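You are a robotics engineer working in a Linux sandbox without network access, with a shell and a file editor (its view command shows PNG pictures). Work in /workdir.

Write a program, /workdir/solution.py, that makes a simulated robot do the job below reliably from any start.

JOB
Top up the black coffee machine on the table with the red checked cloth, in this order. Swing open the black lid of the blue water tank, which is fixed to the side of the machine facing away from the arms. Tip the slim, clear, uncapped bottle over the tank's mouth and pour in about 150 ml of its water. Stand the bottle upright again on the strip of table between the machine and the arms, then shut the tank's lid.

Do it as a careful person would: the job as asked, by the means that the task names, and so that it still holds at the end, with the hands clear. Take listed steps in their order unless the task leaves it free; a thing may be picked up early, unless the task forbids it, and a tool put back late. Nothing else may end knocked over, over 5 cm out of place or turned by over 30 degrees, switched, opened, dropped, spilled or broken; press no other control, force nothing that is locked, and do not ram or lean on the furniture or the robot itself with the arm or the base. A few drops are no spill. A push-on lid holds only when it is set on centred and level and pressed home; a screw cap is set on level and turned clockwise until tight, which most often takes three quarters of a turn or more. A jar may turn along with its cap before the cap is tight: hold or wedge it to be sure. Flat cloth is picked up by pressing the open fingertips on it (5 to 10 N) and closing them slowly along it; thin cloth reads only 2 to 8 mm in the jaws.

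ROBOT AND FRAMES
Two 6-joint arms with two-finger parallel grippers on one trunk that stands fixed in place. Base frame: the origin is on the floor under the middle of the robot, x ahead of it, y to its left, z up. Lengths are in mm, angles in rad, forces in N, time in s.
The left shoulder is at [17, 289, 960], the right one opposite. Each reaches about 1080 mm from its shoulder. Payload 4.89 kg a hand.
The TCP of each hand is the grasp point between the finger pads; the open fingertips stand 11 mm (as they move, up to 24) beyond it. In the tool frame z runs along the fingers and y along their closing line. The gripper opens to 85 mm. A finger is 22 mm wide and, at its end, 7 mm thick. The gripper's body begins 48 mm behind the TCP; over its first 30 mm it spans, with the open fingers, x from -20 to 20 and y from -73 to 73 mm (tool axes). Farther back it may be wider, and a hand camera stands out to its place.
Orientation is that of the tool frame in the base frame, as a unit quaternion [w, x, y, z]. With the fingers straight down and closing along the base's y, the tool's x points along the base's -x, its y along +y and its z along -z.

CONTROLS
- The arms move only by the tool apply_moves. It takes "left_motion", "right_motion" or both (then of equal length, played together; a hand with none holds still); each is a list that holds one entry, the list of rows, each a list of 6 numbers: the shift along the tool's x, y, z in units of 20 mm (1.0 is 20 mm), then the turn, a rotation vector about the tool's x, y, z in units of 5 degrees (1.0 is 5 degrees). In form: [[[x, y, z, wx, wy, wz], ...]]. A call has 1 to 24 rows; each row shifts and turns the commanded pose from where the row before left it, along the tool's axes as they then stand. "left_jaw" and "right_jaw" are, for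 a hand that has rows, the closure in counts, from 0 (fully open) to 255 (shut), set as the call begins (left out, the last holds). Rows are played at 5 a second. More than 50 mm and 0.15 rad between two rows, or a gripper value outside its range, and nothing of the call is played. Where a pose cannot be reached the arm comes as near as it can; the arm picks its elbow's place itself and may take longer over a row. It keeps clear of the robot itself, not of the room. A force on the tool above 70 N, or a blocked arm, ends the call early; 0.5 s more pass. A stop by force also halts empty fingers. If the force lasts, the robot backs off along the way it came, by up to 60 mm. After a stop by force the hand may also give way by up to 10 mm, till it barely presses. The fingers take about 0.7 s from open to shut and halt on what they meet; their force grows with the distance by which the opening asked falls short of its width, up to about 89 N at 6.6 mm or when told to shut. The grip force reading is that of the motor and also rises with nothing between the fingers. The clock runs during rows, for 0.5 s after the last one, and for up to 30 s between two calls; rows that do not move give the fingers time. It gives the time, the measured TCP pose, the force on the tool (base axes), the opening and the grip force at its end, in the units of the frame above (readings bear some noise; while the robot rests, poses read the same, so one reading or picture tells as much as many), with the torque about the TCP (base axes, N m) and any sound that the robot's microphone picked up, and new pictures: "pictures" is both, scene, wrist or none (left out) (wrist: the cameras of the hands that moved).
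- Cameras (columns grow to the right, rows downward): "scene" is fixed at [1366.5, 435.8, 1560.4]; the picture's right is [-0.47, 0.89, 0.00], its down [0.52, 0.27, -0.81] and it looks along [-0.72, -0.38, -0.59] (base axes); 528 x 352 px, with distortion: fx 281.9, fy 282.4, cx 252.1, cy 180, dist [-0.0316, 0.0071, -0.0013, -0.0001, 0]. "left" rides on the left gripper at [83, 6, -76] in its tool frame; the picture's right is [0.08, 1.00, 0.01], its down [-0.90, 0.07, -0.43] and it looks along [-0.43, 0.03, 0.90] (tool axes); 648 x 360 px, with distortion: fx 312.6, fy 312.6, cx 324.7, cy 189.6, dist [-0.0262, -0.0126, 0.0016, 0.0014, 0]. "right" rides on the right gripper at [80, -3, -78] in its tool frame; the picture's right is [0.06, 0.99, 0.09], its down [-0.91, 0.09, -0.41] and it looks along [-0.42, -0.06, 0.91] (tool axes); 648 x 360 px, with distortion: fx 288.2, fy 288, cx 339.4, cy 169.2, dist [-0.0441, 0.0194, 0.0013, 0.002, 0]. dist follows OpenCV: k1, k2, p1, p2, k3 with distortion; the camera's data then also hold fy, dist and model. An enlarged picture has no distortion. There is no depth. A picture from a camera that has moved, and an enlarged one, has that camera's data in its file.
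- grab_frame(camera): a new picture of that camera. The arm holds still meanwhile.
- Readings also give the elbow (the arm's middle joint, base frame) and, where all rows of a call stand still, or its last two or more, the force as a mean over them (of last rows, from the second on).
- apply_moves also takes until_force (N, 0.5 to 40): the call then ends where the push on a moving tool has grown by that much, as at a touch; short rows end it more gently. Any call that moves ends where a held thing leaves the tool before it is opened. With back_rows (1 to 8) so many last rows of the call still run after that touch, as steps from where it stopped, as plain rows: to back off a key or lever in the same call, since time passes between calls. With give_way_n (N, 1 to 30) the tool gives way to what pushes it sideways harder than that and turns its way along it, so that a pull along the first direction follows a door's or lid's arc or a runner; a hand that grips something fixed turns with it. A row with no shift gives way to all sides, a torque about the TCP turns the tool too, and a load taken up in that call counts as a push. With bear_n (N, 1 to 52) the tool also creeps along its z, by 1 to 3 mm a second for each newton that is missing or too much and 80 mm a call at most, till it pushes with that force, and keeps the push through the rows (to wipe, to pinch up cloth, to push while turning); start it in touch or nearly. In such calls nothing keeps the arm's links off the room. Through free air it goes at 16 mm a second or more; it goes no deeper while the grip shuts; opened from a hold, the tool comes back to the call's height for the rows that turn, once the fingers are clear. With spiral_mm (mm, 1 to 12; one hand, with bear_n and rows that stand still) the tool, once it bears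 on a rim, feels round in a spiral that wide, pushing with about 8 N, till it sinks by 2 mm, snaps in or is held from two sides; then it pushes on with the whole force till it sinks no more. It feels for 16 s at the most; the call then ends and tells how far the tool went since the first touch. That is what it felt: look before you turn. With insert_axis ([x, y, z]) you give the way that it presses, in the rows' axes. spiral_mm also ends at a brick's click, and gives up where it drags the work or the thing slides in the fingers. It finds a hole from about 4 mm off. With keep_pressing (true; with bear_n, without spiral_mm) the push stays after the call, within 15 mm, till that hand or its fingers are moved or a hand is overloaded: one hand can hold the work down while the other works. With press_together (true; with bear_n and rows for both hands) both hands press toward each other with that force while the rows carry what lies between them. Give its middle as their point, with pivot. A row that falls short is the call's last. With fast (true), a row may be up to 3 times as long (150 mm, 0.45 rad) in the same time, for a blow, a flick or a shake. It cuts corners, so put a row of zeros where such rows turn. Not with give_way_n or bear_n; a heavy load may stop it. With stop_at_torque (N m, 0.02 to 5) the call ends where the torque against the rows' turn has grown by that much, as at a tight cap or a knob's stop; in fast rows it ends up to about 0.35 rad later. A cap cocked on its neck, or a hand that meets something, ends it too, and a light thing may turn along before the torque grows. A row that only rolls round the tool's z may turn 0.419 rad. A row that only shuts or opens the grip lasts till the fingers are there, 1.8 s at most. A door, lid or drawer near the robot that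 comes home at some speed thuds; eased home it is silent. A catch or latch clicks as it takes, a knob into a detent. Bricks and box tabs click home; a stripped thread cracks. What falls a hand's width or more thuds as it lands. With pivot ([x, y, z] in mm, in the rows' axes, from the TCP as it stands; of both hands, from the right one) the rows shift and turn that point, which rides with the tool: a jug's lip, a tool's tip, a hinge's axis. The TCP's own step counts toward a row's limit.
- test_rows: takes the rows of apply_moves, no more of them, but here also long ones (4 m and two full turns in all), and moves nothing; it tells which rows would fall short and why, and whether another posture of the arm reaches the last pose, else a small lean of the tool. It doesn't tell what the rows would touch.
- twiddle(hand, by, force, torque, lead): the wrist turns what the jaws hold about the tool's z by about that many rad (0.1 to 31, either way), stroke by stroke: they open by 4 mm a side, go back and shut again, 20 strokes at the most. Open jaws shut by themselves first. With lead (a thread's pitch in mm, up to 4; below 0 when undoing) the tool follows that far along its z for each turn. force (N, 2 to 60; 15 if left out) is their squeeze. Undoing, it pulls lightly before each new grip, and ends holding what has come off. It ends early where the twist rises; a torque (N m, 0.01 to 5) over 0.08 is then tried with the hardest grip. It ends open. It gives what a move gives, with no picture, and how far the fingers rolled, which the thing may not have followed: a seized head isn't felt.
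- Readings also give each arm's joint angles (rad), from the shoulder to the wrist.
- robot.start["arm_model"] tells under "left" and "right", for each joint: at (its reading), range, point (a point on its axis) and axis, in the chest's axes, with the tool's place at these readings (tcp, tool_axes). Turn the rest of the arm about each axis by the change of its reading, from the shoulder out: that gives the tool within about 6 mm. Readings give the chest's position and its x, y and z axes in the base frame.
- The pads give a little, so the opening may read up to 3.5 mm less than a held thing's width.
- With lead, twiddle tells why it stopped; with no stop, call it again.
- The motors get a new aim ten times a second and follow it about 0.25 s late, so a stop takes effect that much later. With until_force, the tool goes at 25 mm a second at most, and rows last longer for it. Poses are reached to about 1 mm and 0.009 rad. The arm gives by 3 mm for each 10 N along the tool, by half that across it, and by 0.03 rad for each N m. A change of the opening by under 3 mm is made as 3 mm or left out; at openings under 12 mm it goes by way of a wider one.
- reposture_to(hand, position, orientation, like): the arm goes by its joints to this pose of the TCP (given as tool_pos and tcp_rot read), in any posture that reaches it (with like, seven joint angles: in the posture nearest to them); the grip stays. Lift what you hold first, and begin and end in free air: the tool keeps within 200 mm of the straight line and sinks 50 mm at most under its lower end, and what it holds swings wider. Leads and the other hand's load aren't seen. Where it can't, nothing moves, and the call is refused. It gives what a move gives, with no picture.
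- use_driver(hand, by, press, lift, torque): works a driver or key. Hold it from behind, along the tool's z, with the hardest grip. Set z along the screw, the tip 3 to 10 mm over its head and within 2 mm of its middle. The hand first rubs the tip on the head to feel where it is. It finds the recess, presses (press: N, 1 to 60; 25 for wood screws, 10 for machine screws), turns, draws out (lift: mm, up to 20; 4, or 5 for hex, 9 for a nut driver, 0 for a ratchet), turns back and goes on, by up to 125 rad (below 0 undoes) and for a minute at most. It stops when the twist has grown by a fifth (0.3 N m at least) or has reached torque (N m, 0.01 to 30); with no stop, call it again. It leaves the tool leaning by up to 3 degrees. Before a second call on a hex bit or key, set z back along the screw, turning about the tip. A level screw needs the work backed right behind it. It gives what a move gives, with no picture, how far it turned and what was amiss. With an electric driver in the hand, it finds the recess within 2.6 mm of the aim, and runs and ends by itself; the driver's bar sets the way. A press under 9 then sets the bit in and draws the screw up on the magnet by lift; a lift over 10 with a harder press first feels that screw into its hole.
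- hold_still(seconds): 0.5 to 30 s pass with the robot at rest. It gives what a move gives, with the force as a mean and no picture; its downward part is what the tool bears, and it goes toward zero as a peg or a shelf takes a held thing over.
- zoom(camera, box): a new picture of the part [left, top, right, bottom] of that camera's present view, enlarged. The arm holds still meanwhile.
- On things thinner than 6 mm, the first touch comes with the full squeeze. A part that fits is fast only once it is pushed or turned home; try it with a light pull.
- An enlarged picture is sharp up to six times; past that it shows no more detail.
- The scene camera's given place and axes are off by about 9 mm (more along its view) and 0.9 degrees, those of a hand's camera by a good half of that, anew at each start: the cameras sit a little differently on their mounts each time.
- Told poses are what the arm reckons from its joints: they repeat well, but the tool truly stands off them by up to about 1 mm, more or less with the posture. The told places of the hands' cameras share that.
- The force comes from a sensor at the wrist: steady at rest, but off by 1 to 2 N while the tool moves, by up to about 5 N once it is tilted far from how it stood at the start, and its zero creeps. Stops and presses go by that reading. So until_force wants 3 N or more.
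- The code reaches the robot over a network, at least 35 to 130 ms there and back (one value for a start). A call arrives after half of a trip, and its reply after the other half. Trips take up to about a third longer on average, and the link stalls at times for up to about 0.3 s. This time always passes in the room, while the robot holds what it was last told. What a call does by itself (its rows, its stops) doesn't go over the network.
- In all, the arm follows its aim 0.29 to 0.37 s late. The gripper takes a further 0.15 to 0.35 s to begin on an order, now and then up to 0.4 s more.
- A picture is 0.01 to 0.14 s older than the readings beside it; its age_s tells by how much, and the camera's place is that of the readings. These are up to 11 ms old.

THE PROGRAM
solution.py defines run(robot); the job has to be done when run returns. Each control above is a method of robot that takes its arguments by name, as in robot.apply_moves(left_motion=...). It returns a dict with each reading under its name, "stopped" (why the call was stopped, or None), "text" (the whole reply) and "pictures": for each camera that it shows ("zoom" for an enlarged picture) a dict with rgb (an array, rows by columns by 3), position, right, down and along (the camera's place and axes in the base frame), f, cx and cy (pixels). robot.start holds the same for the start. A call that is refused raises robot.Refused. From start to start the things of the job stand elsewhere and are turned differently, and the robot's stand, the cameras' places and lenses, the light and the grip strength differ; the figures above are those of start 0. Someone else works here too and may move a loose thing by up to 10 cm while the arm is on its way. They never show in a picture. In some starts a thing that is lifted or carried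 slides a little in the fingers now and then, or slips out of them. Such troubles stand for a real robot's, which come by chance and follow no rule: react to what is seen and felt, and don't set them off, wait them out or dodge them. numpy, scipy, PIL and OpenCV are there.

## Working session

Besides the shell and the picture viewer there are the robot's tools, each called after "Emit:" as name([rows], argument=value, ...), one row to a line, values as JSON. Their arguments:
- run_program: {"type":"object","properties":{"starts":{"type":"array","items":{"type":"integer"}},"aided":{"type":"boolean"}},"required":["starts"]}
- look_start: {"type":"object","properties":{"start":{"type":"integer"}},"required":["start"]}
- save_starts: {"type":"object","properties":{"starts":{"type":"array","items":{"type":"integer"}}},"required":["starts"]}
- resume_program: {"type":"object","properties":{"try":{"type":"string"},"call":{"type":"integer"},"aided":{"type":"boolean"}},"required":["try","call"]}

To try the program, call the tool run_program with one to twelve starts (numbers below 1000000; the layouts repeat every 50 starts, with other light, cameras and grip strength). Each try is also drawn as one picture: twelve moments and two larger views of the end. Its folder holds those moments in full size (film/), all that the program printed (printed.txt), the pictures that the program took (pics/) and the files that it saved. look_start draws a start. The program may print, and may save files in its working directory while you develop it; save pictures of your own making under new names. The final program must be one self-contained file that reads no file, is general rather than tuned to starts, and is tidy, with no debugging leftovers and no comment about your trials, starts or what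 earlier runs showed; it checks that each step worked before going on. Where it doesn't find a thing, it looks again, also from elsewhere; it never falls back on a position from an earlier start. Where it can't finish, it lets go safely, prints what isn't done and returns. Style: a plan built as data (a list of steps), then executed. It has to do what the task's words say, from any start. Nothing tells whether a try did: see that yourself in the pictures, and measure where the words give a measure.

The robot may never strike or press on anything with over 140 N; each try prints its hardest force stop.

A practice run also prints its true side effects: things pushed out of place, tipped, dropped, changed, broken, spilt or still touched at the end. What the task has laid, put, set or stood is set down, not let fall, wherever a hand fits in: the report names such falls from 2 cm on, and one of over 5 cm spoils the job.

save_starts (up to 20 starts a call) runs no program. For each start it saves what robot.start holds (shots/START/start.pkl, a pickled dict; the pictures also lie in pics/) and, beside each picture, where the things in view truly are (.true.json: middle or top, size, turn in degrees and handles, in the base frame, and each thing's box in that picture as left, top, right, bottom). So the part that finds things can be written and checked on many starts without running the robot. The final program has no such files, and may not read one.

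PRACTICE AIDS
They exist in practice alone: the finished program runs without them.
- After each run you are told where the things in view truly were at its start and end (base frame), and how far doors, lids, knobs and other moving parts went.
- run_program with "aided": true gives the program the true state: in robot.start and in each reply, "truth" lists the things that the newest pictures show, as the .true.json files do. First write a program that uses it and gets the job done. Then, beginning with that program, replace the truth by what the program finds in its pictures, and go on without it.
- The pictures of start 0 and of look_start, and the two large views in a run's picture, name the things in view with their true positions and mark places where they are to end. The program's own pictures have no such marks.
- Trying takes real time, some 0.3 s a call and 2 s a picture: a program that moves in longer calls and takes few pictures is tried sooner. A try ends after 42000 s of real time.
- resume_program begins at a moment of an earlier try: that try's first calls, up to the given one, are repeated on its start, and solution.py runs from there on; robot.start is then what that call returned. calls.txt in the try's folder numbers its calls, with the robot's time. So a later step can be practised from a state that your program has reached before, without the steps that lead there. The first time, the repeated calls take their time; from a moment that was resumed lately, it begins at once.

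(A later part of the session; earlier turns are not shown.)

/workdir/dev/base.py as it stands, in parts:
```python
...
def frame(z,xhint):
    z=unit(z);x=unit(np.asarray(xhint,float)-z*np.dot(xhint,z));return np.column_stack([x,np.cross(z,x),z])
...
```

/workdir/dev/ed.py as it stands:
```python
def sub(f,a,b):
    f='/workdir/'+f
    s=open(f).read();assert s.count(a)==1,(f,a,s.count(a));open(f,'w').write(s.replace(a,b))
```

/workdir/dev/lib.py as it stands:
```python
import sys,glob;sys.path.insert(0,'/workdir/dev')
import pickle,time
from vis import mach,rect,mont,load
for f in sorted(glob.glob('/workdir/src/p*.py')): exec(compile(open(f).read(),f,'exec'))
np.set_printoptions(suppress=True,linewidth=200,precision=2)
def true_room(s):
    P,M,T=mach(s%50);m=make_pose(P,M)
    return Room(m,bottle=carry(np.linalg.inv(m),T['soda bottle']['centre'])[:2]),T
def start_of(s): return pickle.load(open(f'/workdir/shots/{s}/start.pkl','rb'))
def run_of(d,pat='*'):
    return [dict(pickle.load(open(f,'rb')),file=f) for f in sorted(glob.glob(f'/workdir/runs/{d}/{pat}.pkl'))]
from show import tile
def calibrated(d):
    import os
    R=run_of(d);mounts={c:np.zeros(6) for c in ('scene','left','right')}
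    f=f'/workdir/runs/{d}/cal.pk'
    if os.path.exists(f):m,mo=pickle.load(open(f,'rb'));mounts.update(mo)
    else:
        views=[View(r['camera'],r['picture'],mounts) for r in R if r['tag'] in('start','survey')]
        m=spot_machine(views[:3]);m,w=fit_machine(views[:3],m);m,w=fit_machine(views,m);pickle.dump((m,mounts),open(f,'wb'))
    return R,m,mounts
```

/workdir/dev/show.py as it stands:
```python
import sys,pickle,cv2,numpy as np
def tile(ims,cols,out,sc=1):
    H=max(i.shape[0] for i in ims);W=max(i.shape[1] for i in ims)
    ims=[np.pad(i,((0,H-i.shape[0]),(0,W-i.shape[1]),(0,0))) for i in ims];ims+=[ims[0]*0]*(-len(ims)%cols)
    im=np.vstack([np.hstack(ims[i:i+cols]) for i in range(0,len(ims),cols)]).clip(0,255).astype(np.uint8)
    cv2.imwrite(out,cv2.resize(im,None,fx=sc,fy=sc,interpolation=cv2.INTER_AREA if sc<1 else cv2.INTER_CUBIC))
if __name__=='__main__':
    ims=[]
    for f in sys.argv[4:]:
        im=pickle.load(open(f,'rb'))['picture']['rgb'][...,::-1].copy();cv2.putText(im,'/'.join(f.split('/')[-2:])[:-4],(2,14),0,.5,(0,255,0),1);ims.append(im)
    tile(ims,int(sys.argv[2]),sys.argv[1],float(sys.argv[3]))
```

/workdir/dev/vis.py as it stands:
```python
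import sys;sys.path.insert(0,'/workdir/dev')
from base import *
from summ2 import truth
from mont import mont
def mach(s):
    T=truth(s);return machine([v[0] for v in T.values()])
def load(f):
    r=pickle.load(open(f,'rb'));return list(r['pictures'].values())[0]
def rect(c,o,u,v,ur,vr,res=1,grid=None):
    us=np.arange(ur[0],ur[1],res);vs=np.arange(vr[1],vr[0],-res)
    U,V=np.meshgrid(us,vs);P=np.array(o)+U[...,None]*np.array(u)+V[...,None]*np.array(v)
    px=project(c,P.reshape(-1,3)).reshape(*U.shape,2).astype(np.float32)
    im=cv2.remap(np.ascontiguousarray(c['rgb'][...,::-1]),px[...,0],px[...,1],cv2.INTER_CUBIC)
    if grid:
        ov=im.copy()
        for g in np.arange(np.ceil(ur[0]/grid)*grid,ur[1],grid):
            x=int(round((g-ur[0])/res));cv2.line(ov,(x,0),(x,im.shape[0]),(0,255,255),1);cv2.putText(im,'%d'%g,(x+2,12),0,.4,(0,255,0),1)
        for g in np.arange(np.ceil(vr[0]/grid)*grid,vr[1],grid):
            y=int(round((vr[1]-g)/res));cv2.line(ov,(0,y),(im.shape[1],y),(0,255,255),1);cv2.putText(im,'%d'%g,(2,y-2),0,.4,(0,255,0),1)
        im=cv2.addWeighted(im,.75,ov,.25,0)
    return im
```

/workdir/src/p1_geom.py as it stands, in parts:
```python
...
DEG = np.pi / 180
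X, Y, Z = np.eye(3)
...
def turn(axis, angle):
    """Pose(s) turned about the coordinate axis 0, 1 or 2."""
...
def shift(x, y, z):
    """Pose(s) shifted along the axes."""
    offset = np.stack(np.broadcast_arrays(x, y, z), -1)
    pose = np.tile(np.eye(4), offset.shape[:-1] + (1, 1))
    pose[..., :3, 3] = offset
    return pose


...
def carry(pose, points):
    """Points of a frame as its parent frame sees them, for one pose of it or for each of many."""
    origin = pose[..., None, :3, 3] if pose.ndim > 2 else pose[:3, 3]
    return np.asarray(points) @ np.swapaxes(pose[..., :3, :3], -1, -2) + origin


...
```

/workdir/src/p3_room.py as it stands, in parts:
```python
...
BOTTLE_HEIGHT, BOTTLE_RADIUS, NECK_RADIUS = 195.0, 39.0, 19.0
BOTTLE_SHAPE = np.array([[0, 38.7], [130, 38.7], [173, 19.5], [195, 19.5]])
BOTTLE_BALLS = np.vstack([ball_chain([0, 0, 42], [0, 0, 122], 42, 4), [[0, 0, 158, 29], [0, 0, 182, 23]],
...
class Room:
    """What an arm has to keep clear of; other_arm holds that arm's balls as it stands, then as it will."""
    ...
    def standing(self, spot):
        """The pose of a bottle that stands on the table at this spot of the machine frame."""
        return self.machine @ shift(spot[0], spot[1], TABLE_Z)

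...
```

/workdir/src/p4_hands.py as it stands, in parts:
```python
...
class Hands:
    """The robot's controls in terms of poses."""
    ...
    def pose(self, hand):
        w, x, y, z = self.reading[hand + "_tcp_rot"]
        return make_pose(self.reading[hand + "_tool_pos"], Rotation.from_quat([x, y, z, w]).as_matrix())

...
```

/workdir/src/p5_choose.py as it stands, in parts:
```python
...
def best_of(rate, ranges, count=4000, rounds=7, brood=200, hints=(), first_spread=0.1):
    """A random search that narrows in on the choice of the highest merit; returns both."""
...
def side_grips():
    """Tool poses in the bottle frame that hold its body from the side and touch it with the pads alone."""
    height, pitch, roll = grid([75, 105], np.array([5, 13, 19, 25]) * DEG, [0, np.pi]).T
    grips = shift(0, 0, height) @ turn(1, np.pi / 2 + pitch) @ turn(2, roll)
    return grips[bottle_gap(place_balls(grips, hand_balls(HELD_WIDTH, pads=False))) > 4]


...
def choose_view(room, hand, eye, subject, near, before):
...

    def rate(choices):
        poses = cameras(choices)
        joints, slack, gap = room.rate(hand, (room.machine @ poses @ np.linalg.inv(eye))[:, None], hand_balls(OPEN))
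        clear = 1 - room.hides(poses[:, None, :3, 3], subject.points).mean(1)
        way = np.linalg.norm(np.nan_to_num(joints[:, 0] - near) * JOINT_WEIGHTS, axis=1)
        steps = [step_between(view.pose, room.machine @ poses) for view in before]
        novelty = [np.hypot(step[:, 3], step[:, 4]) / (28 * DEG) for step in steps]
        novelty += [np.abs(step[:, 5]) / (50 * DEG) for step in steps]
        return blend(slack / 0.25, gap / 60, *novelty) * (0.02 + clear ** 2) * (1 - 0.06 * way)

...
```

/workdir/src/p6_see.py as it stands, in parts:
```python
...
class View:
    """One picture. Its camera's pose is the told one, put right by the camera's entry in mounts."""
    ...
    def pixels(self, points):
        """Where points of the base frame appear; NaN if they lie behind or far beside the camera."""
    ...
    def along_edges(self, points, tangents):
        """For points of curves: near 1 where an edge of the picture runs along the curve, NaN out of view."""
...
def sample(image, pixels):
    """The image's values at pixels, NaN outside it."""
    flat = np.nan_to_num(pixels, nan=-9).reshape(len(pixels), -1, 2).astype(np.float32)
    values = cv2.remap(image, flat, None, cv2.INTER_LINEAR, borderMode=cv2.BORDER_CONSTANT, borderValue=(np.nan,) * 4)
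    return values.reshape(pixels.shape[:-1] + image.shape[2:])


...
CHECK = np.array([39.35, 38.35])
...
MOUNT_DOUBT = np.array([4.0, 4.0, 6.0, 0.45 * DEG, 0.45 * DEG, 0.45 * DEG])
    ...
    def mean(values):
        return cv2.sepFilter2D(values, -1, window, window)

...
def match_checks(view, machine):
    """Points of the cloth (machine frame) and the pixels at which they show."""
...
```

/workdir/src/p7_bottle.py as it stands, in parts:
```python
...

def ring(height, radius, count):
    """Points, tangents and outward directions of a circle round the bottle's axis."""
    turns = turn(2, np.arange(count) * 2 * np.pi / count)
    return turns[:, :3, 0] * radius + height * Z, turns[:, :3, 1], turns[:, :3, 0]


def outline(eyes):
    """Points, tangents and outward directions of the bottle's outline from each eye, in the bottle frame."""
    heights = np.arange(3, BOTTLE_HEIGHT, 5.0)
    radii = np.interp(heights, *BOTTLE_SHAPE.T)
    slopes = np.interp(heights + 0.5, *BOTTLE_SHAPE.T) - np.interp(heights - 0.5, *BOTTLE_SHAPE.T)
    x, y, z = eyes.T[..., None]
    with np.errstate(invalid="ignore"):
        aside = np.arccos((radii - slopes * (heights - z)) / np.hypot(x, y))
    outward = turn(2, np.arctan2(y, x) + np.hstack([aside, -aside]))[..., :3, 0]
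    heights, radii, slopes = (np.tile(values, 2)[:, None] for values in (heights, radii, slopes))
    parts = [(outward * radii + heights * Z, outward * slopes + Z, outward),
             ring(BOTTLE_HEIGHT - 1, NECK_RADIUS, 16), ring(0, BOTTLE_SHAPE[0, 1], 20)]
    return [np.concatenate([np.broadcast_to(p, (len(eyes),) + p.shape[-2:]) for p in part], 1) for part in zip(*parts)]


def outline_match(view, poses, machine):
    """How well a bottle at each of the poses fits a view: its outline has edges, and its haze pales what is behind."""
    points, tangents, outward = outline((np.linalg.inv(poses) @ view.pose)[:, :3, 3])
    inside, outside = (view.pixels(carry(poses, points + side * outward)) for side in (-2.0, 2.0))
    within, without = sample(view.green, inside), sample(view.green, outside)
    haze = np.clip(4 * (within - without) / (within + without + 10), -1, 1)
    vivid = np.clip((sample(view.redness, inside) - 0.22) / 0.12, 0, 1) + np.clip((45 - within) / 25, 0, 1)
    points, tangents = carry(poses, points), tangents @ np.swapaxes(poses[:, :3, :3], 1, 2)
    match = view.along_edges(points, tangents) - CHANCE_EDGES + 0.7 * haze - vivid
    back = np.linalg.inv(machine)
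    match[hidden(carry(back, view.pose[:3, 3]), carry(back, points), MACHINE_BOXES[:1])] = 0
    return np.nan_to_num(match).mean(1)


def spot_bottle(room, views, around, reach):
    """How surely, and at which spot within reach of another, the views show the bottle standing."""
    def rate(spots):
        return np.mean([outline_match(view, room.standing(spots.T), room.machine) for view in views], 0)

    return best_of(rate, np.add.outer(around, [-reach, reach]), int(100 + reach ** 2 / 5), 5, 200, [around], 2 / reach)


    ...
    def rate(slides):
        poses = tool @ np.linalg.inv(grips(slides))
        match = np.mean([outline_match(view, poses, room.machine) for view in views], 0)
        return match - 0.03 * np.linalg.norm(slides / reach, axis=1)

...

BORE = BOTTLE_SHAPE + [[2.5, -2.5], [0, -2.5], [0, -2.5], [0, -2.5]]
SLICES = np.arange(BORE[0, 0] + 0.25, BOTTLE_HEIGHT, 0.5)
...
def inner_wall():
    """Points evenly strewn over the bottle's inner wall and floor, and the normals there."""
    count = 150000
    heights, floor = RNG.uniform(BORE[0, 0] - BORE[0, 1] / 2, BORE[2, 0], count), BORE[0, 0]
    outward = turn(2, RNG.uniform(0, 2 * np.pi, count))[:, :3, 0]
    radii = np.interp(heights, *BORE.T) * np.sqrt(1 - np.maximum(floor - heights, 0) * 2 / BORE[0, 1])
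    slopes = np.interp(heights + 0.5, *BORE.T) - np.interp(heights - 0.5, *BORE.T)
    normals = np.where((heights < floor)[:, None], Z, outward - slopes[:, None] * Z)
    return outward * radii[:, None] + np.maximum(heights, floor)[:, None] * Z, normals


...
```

View /workdir/pics/a.png

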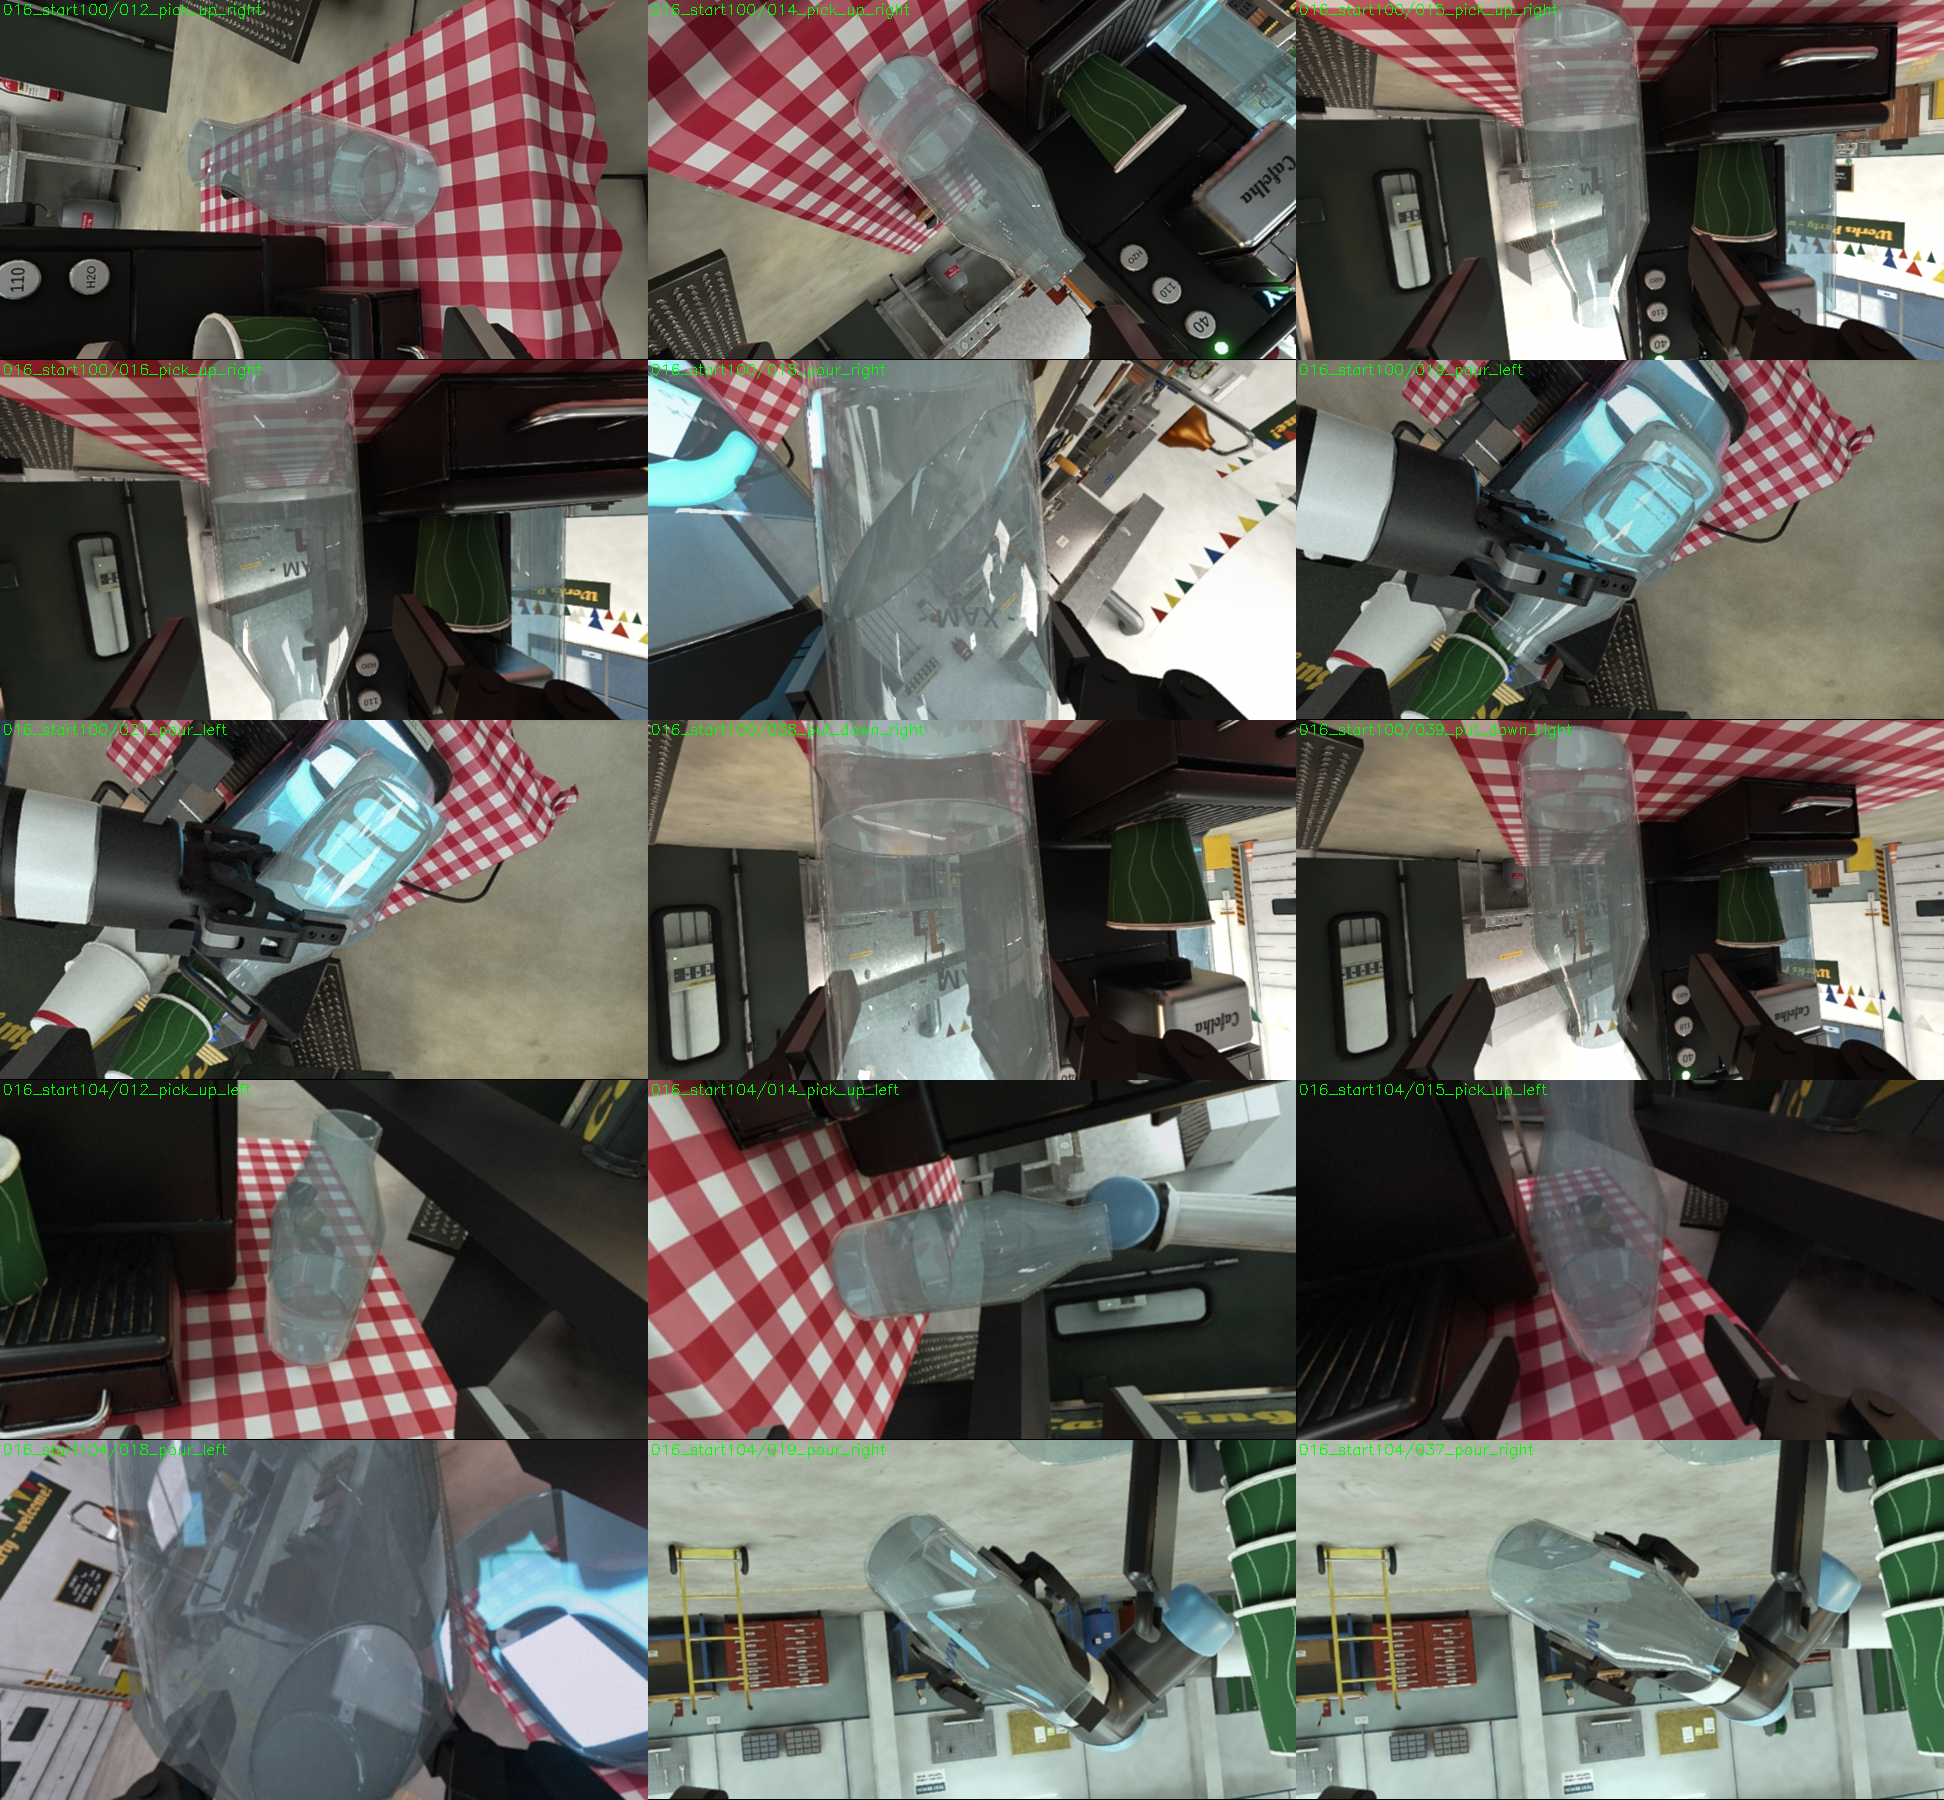

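```bash
cd /workdir/dev && cat >> lib.py <<'E'
def tool_of(r,hand):
    class Rb:start=r['reading']
    return Hands(Rb).pose(hand)
def true_spot(r,m):return carry(np.linalg.inv(m),r['truth']['soda bottle']['centre'])[:2]
def standing_views(runs):
    for d in runs:
        R,m,mounts=calibrated(d)
        for r in R:
            if r['tag'] in('near','far','at','pick_up','put_down','find_bottle') and r.get('grip') is None:
                v=View(r['camera'],r['picture'],mounts);b=true_spot(r,m);P=Room(m).standing(b);e=(np.linalg.inv(P)@v.pose)[:3,3]
                yield r,v,m,b,e
E
cat > t_prof.py <<'E'
from lib import *
H,Rr=np.meshgrid(np.arange(205,-10,-.5),np.arange(10,48,.25),indexing='ij')
A=[];B=[];C=[];Hz=[]
for r,v,m,b,e in standing_views(['015_start7','015_start9','016_start100','016_start104']):
    if np.hypot(*e[:2])<90 or(np.hypot(*e[:2])>220 and not r.get('zoom')):continue
    P=Room(m).standing(b);sl=np.where((H>130)&(H<173),-.447,0);o=[]
    for s in(1,-1):
        a=np.arctan2(e[1],e[0])+s*np.arccos((Rr-sl*(H-e[2]))/np.hypot(*e[:2]));out=np.stack([np.cos(a),np.sin(a),0*a],-1)
        p=carry(P,out*Rr[...,None]+H[...,None]*Z)
        A.append(v.along_edges(p,(out*sl[...,None]+Z)@P[:3,:3].T))
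        g=np.log(sample(v.green,v.pixels(p))+10);Hz.append(-np.gradient(g,axis=1)*4)
        o+=[Rr[0,np.nanmean(X[-1][170:370],0)[90:].argmax()+90] for X in(A,Hz)]
    print(r['file'][-32:],np.array(o),e)
    for L,an in((B,np.linspace(-1.2,1.2,9)),(C,np.pi+np.linspace(-1.2,1.2,9))):
        a=np.arctan2(e[1],e[0])+an;out=np.stack([np.cos(a),np.sin(a),0*a],-1)
        L.append(np.nanmean(v.along_edges(carry(P,out*Rr[...,None,None]+H[...,None,None]*Z),np.cross(out,Z)@P[:3,:3].T),-1))
ims=[]
for L,k in((A,350),(Hz,1200),(B,450),(C,450)):
    im=cv2.resize(np.nan_to_num(np.nanmean(L,0))*k,None,fx=2,fy=2);im=np.dstack([im]*3)
    for x in(15,20,25,30,35,40):im[::6,int((x-10)*8)]=(0,255,0)
    for z in range(0,201,10):im[int((205-z)*4),::8]=(0,255,255)
    ims.append(im)
tile(ims,4,'/workdir/pics/a.png',1.5)
E
python3 t_prof.py 2>/dev/null
```

```text
runs/015_start7/013_far_left.pkl [35.75 39.   32.5  40.5 ] [-164.46   80.37  424.26]
uns/015_start7/014_near_left.pkl [38.25 45.5  35.5  39.75] [-113.09   52.56  208.68]
uns/015_start7/015_near_left.pkl [39.   39.25 39.   42.  ] [-82.29  38.35 196.71]
uns/015_start7/034_near_left.pkl [38.25 39.   39.   40.  ] [-127.21   61.34  226.8 ]
ns/015_start9/014_near_right.pkl [39.5  40.5  38.75 38.75] [-150.6   -62.89   83.25]
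ns/015_start9/015_near_right.pkl [39.5  40.   38.25 38.25] [-120.46  -49.27   72.83]
ns/015_start9/034_near_right.pkl [47.75 47.75 39.5  39.  ] [-164.37    3.69   83.69]
6_start100/012_pick_up_right.pkl [36.25 40.75 36.75 39.  ] [-216.4    67.5   285.55]
6_start100/014_pick_up_right.pkl [35.25 39.5  40.25 40.75] [-282.92  -29.51  182.57]
6_start100/015_pick_up_right.pkl [36.5  38.   40.25 41.  ] [-172.71   -2.33   83.87]
6_start100/016_pick_up_right.pkl [36.25 38.   40.5  40.75] [-139.82   -0.55   73.07]
6_start100/017_pick_up_right.pkl [38.   38.   40.25 40.5 ] [-92.33   1.64  56.47]
_start100/039_put_down_right.pkl [36.  38.5 38.  41. ] [-172.83  -29.24  105.14]
16_start104/012_pick_up_left.pkl [37.5  38.75 38.   39.5 ] [-214.67   84.66  282.17]
16_start104/014_pick_up_left.pkl [39.75 40.75 36.25 39.  ] [-259.46  118.94  171.63]
16_start104/015_pick_up_left.pkl [39.75 39.   37.75 38.75] [-122.09   29.63  196.2 ]
16_start104/016_pick_up_left.pkl [39.25 39.75 38.25 38.75] [-90.39  21.21 185.41]
6_start104/039_put_down_left.pkl [39.   38.75 38.25 39.  ] [-124.63   49.38  192.38]
```

View /workdir/pics/a.png

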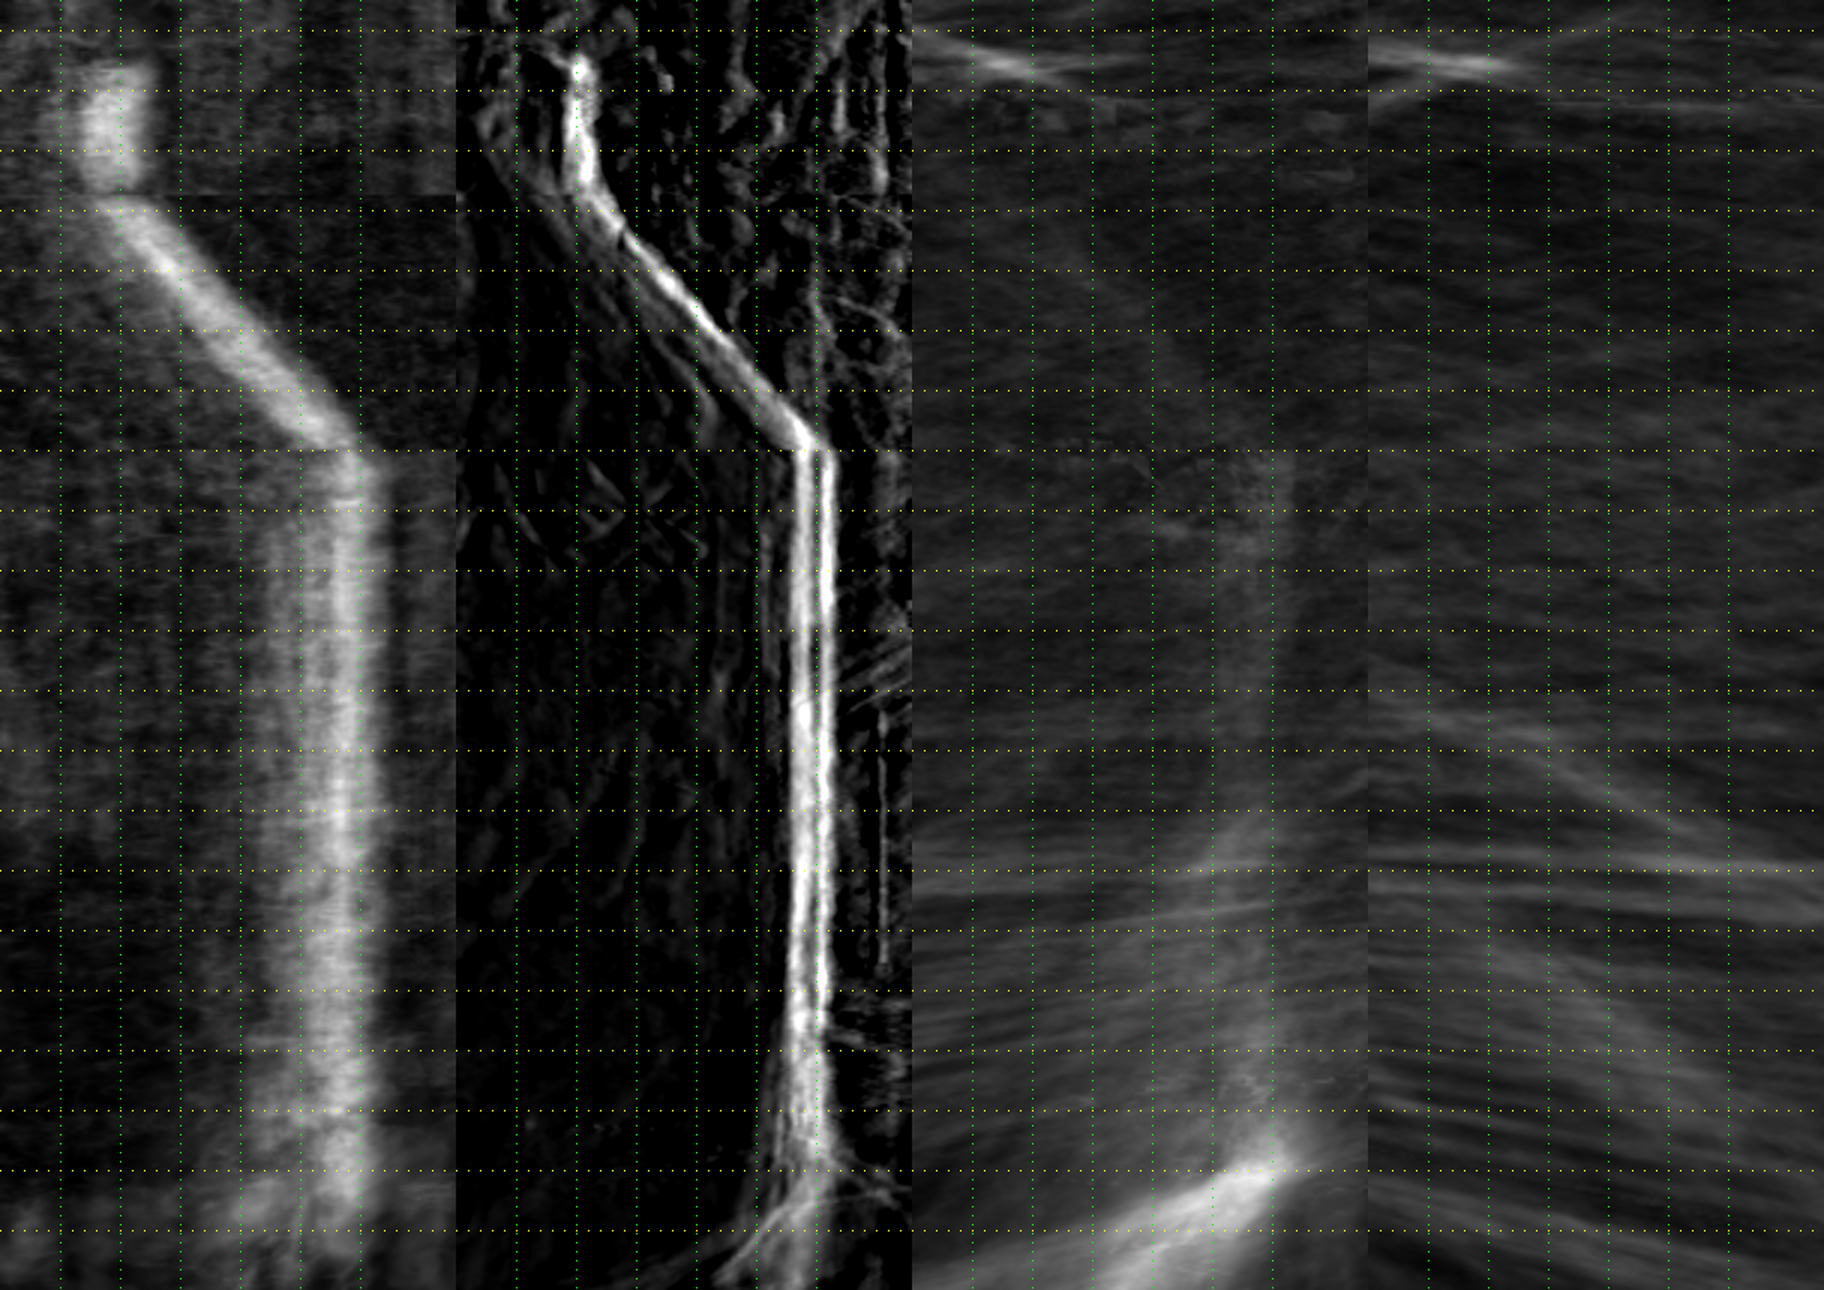

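```bash
cd /workdir/dev && python3 - <<'E'
from ed import sub
sub('src/p3_room.py','BOTTLE_SHAPE = np.array([[0, 38.7], [130, 38.7], [173, 19.5], [195, 19.5]])','BOTTLE_SHAPE = np.array([[0, 33.5], [9, 40.3], [130, 40.3], [175, 20.2], [195, 20.2]])\nFACET = 36 * DEG')
s=open('../src/p7_bottle.py').read()
i=s.index('def ring(');j=s.index('def outline_match')
s=s[:i]+'''def outline(eyes):
    """Points, tangents and outward directions of the bottle's outline from each eye, in the bottle frame."""
    x, y, z = eyes.T[..., None]
    heights = np.tile(np.arange(13, BOTTLE_HEIGHT, 5.0), 2)
    slopes = np.interp(heights + 0.5, *BOTTLE_SHAPE.T) - np.interp(heights - 0.5, *BOTTLE_SHAPE.T)
    with np.errstate(invalid="ignore"):
        sides = np.arccos((np.interp(heights, *BOTTLE_SHAPE.T) - slopes * (heights - z)) / np.hypot(x, y))
    sides[:, len(heights) // 2:] *= -1
    rim, foot = np.linspace(-2.9, 2.9, 14), np.linspace(-1.1, 1.1, 14)
    bearings = np.arctan2(y, x) + np.hstack([sides, np.tile(np.r_[rim, foot], (len(eyes), 1))])
    outward = np.stack([np.cos(bearings), np.sin(bearings), np.zeros_like(bearings)], -1)
    tangents = np.cross(outward, Z)
    tangents[:, :len(heights)] = outward[:, :len(heights)] * slopes[:, None] + Z
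    heights = np.r_[heights, np.full_like(rim, BOTTLE_HEIGHT - 0.7), np.zeros_like(foot)] + np.zeros_like(bearings)
    heights[:, -len(foot):] = np.where(np.hypot(x, y) * np.cos(foot) - BOTTLE_RADIUS > 0.75 * z, 0, BOTTLE_SHAPE[1, 0])
    radii = np.interp(heights, *BOTTLE_SHAPE.T) * np.cos((bearings + FACET / 2) % FACET - FACET / 2)
    return outward * radii[..., None] + heights[..., None] * Z, tangents, outward


'''+s[j:]
open('../src/p7_bottle.py','w').write(s)
sub('src/p7_bottle.py','''    def rate(spots):
        return np.mean([outline_match(view, room.standing(spots.T), room.machine) for view in views], 0)

    return best_of(rate, np.add.outer(around, [-reach, reach]), int(100 + reach ** 2 / 5), 5, 200, [around], 2 / reach)
''','''    def rate(choices):
        poses = room.standing(choices.T) @ turn(2, choices[:, 2] if choices.shape[1] > 2 else 0)
        return np.mean([outline_match(view, poses, room.machine) for view in views], 0)

    if reach > 5:
        _, around = best_of(rate, np.add.outer(around, [-reach, reach]), reach ** 2 // 5, 2, 200, [around], 2 / reach)
    merit, choice = best_of(rate, [*np.add.outer(around, [-5, 5]), (0, FACET)], 400, 5, 100)
    return merit, choice[:2]
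''')
sub('src/p7_bottle.py','BORE = BOTTLE_SHAPE + [[2.5, -2.5], [0, -2.5], [0, -2.5], [0, -2.5]]','BORE = np.array([[2.5, 31.0], [9.5, 36.2], [130, 36.2], [175, 17.0], [195, 17.0]])')
sub('src/p7_bottle.py','BORE[2, 0], count)','BORE[3, 0], count)')
E
cat > t_bot.py <<'E'
from lib import *
for r,v,m,b,e in standing_views(sys.argv[1:]):
    room=Room(m);me,p=spot_bottle(room,[v],b,130);m2,p2=spot_bottle(room,[v],b,5);u=-e[:2]/np.hypot(*e[:2]);U=np.array([u,[-u[1],u[0]]])
    print(r['file'][-32:],'z' if r.get('zoom') else ' ','%4.0f %4.0f'%(np.hypot(*e[:2]),e[2]),'%.2f'%me,U@(p-b),'%.2f'%m2,U@(p2-b),flush=True)
E
python3 t_bot.py 015_start7 015_start9 016_start100 016_start104; python3 -c "
from lib import *
print([(g[2,3],round(np.arcsin(-g[2,2])/DEG),g[2,0]>0) for g in side_grips()])"
```

```text
runs/015_start7/013_far_left.pkl    183  424 0.59 [1.43 1.63] 0.59 [1.44 1.72]
uns/015_start7/014_near_left.pkl    125  209 0.82 [2.38 0.98] 0.82 [2.4  0.96]
uns/015_start7/015_near_left.pkl     91  197 0.84 [2.25 0.02] 0.84 [ 2.2  -0.01]
/runs/015_start7/016_at_left.pkl     44  180 0.33 [ 5.56 -0.2 ] 0.33 [ 5.56 -0.27]
uns/015_start7/034_near_left.pkl    141  227 0.88 [0.67 0.02] 0.88 [0.62 0.01]
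uns/015_start9/013_far_right.pkl    325  263 1.26 [ 1.63 -0.25] 1.26 [ 1.85 -0.42]
ns/015_start9/014_near_right.pkl    163   83 0.79 [ 4.08 -0.19] 0.79 [ 4.65 -0.47]
ns/015_start9/015_near_right.pkl    130   73 0.64 [6.14 0.17] 0.64 [ 3.65 -0.96]
runs/015_start9/016_at_right.pkl     83   56 0.38 [85.21 42.09] 0.39 [5.66 0.55]
ns/015_start9/034_near_right.pkl    164   84 0.43 [-13.17  -4.09] 0.38 [2.25 0.4 ]
6_start100/011_pick_up_right.pkl    227  286 0.54 [ 1.74 -0.65] 0.54 [ 1.84 -0.6 ]
6_start100/012_pick_up_right.pkl z  227  286 0.59 [ 1.52 -0.33] 0.59 [ 1.26 -0.27]
6_start100/013_pick_up_right.pkl    285  183 0.83 [ 3.22 -1.01] 0.83 [ 3.21 -0.97]
6_start100/014_pick_up_right.pkl z  284  183 0.85 [8.5  0.79] 0.85 [3.6  1.38]
6_start100/015_pick_up_right.pkl    173   84 0.83 [9.09 4.24] 0.80 [5.03 2.09]
6_start100/016_pick_up_right.pkl    140   73 0.67 [4.77 3.  ] 0.67 [4.65 3.08]
6_start100/017_pick_up_right.pkl     92   56 0.60 [2.16 1.21] 0.60 [2.15 1.24]
_start100/039_put_down_right.pkl    175  105 0.67 [5.99 2.3 ] 0.67 [5.41 2.  ]
16_start104/011_pick_up_left.pkl    231  282 0.50 [1.54 0.16] 0.50 [1.63 0.15]
16_start104/012_pick_up_left.pkl z  231  282 0.58 [ 1.7  -0.18] 0.58 [ 1.74 -0.1 ]
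16_start104/013_pick_up_left.pkl    286  171 0.69 [ 7.5  -2.05] 0.68 [ 6.44 -2.05]
16_start104/014_pick_up_left.pkl z  285  172 0.70 [ 5.86 -0.13] 0.70 [ 5.54 -0.1 ]
16_start104/015_pick_up_left.pkl    126  196 0.63 [ 5.82 -1.52] 0.63 [ 5.41 -1.09]
16_start104/016_pick_up_left.pkl     93  185 0.75 [ 1.59 -0.41] 0.75 [ 1.66 -0.43]
16_start104/017_pick_up_left.pkl     47  169 0.31 [ 3.05 -0.67] 0.31 [ 3.   -0.98]
6_start104/039_put_down_left.pkl    134  192 0.72 [ 3.4 -0.3] 0.72 [ 3.58 -0.29]
[(np.float64(75.0), 5, np.False_), (np.float64(75.0), 5, np.True_), (np.float64(75.0), 13, np.False_), (np.float64(75.0), 13, np.True_), (np.float64(75.0), 19, np.False_), (np.float64(75.0), 19, np.True_), (np.float64(105.0), 5, np.False_), (np.float64(105.0), 5, np.True_), (np.float64(105.0), 13, np.False_), (np.float64(105.0), 13, np.True_), (np.float64(105.0), 19, np.False_), (np.float64(105.0), 19, np.True_)]
```

```bash
cd /workdir/dev && python3 - <<'E'
from ed import sub
sub('src/p5_choose.py','pads=False))) > 4]','pads=False))) > 2.5]')
sub('src/p7_bottle.py','for side in (-2.0, 2.0))','for side in OFFS)')
sub('src/p7_bottle.py','0.7 * haze','HZ * haze')
sub('src/p7_bottle.py','def outline(eyes)','OFFS=(-3.5,1.5);HZ=.7\ndef outline(eyes)')
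E
cat > t_bot2.py <<'E'
from lib import *
print(len(side_grips()))
D=[x for x in standing_views(sys.argv[1:]) if np.hypot(*x[4][:2])>90 or x[4][2]>300]
for HZ in(.35,.7):
  for OFFS in[(-2,2),(-3,1.5),(-3.5,1),(-4,1.5),(-4,1),(-5,1),(-4,.5)]:
    E=[]
    for r,v,m,b,e in D:
        me,p=spot_bottle(Room(m),[v],b,30);u=-e[:2]/np.hypot(*e[:2]);U=np.array([u,[-u[1],u[0]]]);E.append(np.r_[U@(p-b),me])
    E=np.array(E);print(HZ,OFFS,np.median(E,0),np.percentile(np.abs(E),85,axis=0),np.abs(E).max(0),flush=True)
E
python3 t_bot2.py 015_start7 015_start9 016_start100 016_start104 &
cat > t_fit.py <<'E'
from lib import *
for d in sys.argv[1:]:
    R,m,mounts=calibrated(d);R=[r for r in R if r['tag'] in('start','survey')];T=R[-1]['truth']
    views=[View(r['camera'],r['picture'],mounts) for r in R]
    err=lambda m:carry(np.linalg.inv(m),[T['water tank lid']['pivot'],T['coffee table']['top']]).ravel()
    M=[(v,match_checks(v,m)) for v in views]
    print(d,err(m),' '.join('%d:%.2f'%(len(p),np.median(np.hypot(*(v.pixels(carry(m,p))-q).T))) for v,(p,q) in M))
    def costs(g):
        mounts.update(zip(mounts,g[6:].reshape(-1,6)*MOUNT_DOUBT))
        pose=m@shift(*g[:3])@turn(2,g[3]*DEG)@shift(0,-126,0)@np.diag([1+g[4]/1000,1+g[5]/1000,1,1])@shift(0,126,0)
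        return np.r_[np.vstack([v.pixels(carry(pose,p))-q for v,(p,q) in M]).ravel()/.3,g[6:]*.5]
    g=np.r_[np.zeros(6),(np.array(list(mounts.values()))/MOUNT_DOUBT).ravel()];print('   ',g[12:])
    r=optimize.least_squares(costs,g,loss='soft_l1');g=r.x
    print('   ',g[12:],CHECK*(1+g[4:6]/1000),err(m@shift(*g[:3])@turn(2,g[3]*DEG)),np.median(np.abs(r.fun))*.3)
E
python3 t_fit.py 015_start7 015_start9 016_start100 016_start104 > /tmp/f.txt; wait; cat /tmp/f.txt
```

```text
14
0.35 (-2, 2) [ 2.31 -0.06  0.71] [6.29 2.29 0.84] [14.06  4.07  1.26]
0.35 (-3, 1.5) [2.43 0.01 0.71] [6.23 2.29 0.84] [12.85  4.02  1.26]
0.35 (-3.5, 1) [2.42 0.03 0.71] [6.22 2.31 0.84] [12.86  4.01  1.26]
0.35 (-4, 1.5) [2.73 0.02 0.71] [6.22 2.32 0.84] [13.15  4.06  1.26]
0.35 (-4, 1) [2.25 0.   0.71] [6.28 2.29 0.84] [12.8   3.98  1.26]
0.35 (-5, 1) [2.25 0.02 0.71] [6.28 2.29 0.84] [12.88  4.04  1.26]
0.35 (-4, 0.5) [2.35 0.04 0.71] [6.32 2.27 0.84] [14.26  4.1   1.26]
0.7 (-2, 2) [ 2.37 -0.02  0.71] [5.74 2.3  0.84] [12.86  3.99  1.26]
0.7 (-3, 1.5) [ 2.42 -0.01  0.71] [6.23 2.29 0.84] [14.3   4.05  1.26]
0.7 (-3.5, 1) [ 2.37 -0.05  0.71] [6.18 2.3  0.84] [12.9   3.99  1.26]
0.7 (-4, 1.5) [ 2.43 -0.03  0.71] [5.92 1.71 0.84] [8.62 2.63 1.26]
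0.7 (-4, 1) [2.46 0.21 0.71] [6.25 2.3  0.84] [12.76  3.98  1.26]
0.7 (-5, 1) [3.04 0.18 0.71] [6.16 2.27 0.84] [14.14  4.12  1.26]
0.7 (-4, 0.5) [ 2.3  -0.04  0.71] [6.29 2.24 0.84] [12.89  4.02  1.26]
015_start7 [  -0.11   -0.34   -0.37   -3.75 -317.14 -348.37] 246:0.08 254:0.16 200:0.13 217:0.17 143:0.19 185:0.26 156:0.34 226:0.24 218:0.27 138:0.14 181:0.14
    [ 1.1  -0.86  0.5  -0.27  0.15  0.62 -0.14 -0.13 -0.17  0.57 -0.33  0.11]
    [ 1.14 -0.85  0.69 -0.24  0.11  0.61 -0.27 -0.12  0.02  0.61 -0.23  0.13] [39.28 38.29] [  -0.13   -0.14   -0.28   -3.79 -316.95 -348.28] 0.09802807174675365
015_start9 [   0.33    0.23   -0.18   -4.7  -316.16 -348.18] 267:0.07 159:0.14 160:0.14 134:0.25 113:0.19 134:0.22 112:0.24 242:0.28 230:0.17 148:0.15 240:0.20
    [ 1.28 -0.32 -0.8   0.49  0.75 -0.15 -0.23 -0.64  2.38 -0.13  1.02  1.44]
    [ 1.15 -0.25 -1.2   0.47  0.88 -0.08 -0.27 -0.52  1.87 -0.12  1.02  1.49] [39.51 38.49] [  -0.18    0.47   -0.61   -5.07 -315.92 -348.61] 0.08959956983144934
016_start100 [   1.47   -0.69   -0.6    -5.22 -317.64 -347.6 ] 269:0.06 133:0.74 162:0.23 160:0.87 181:0.63 206:0.49 171:0.51 219:0.28 223:0.19 182:0.42 96:0.47
    [ 1.04  0.14  2.13  0.23  1.58 -1.66  0.19  0.81  1.04 -0.6   0.24 -1.27]
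    [ 1.01  0.24  1.53  0.24  1.62 -1.56  0.09  1.05  0.49 -0.46  0.3  -1.25] [39.58 38.53] [   1.36   -0.63   -0.82   -5.22 -317.58 -347.82] 0.18532130840969785
016_start104 [  -0.25   -0.04   -0.56   -5.27 -316.76 -347.56] 192:0.08 207:0.21 189:0.16 213:0.48 188:0.22 162:0.21 205:0.17 172:0.51 223:0.26 202:0.16 242:0.19
    [ 0.51  0.69  0.96 -0.13  0.16 -0.07  0.24 -0.1   1.37 -0.03  0.08 -2.05]
    [ 0.4   0.71  0.64 -0.15  0.28 -0.    0.29 -0.09  1.02 -0.07  0.02 -2.06] [39.48 38.46] [  -0.28    0.03   -0.65   -5.27 -316.68 -347.65] 0.11219579481137032
```

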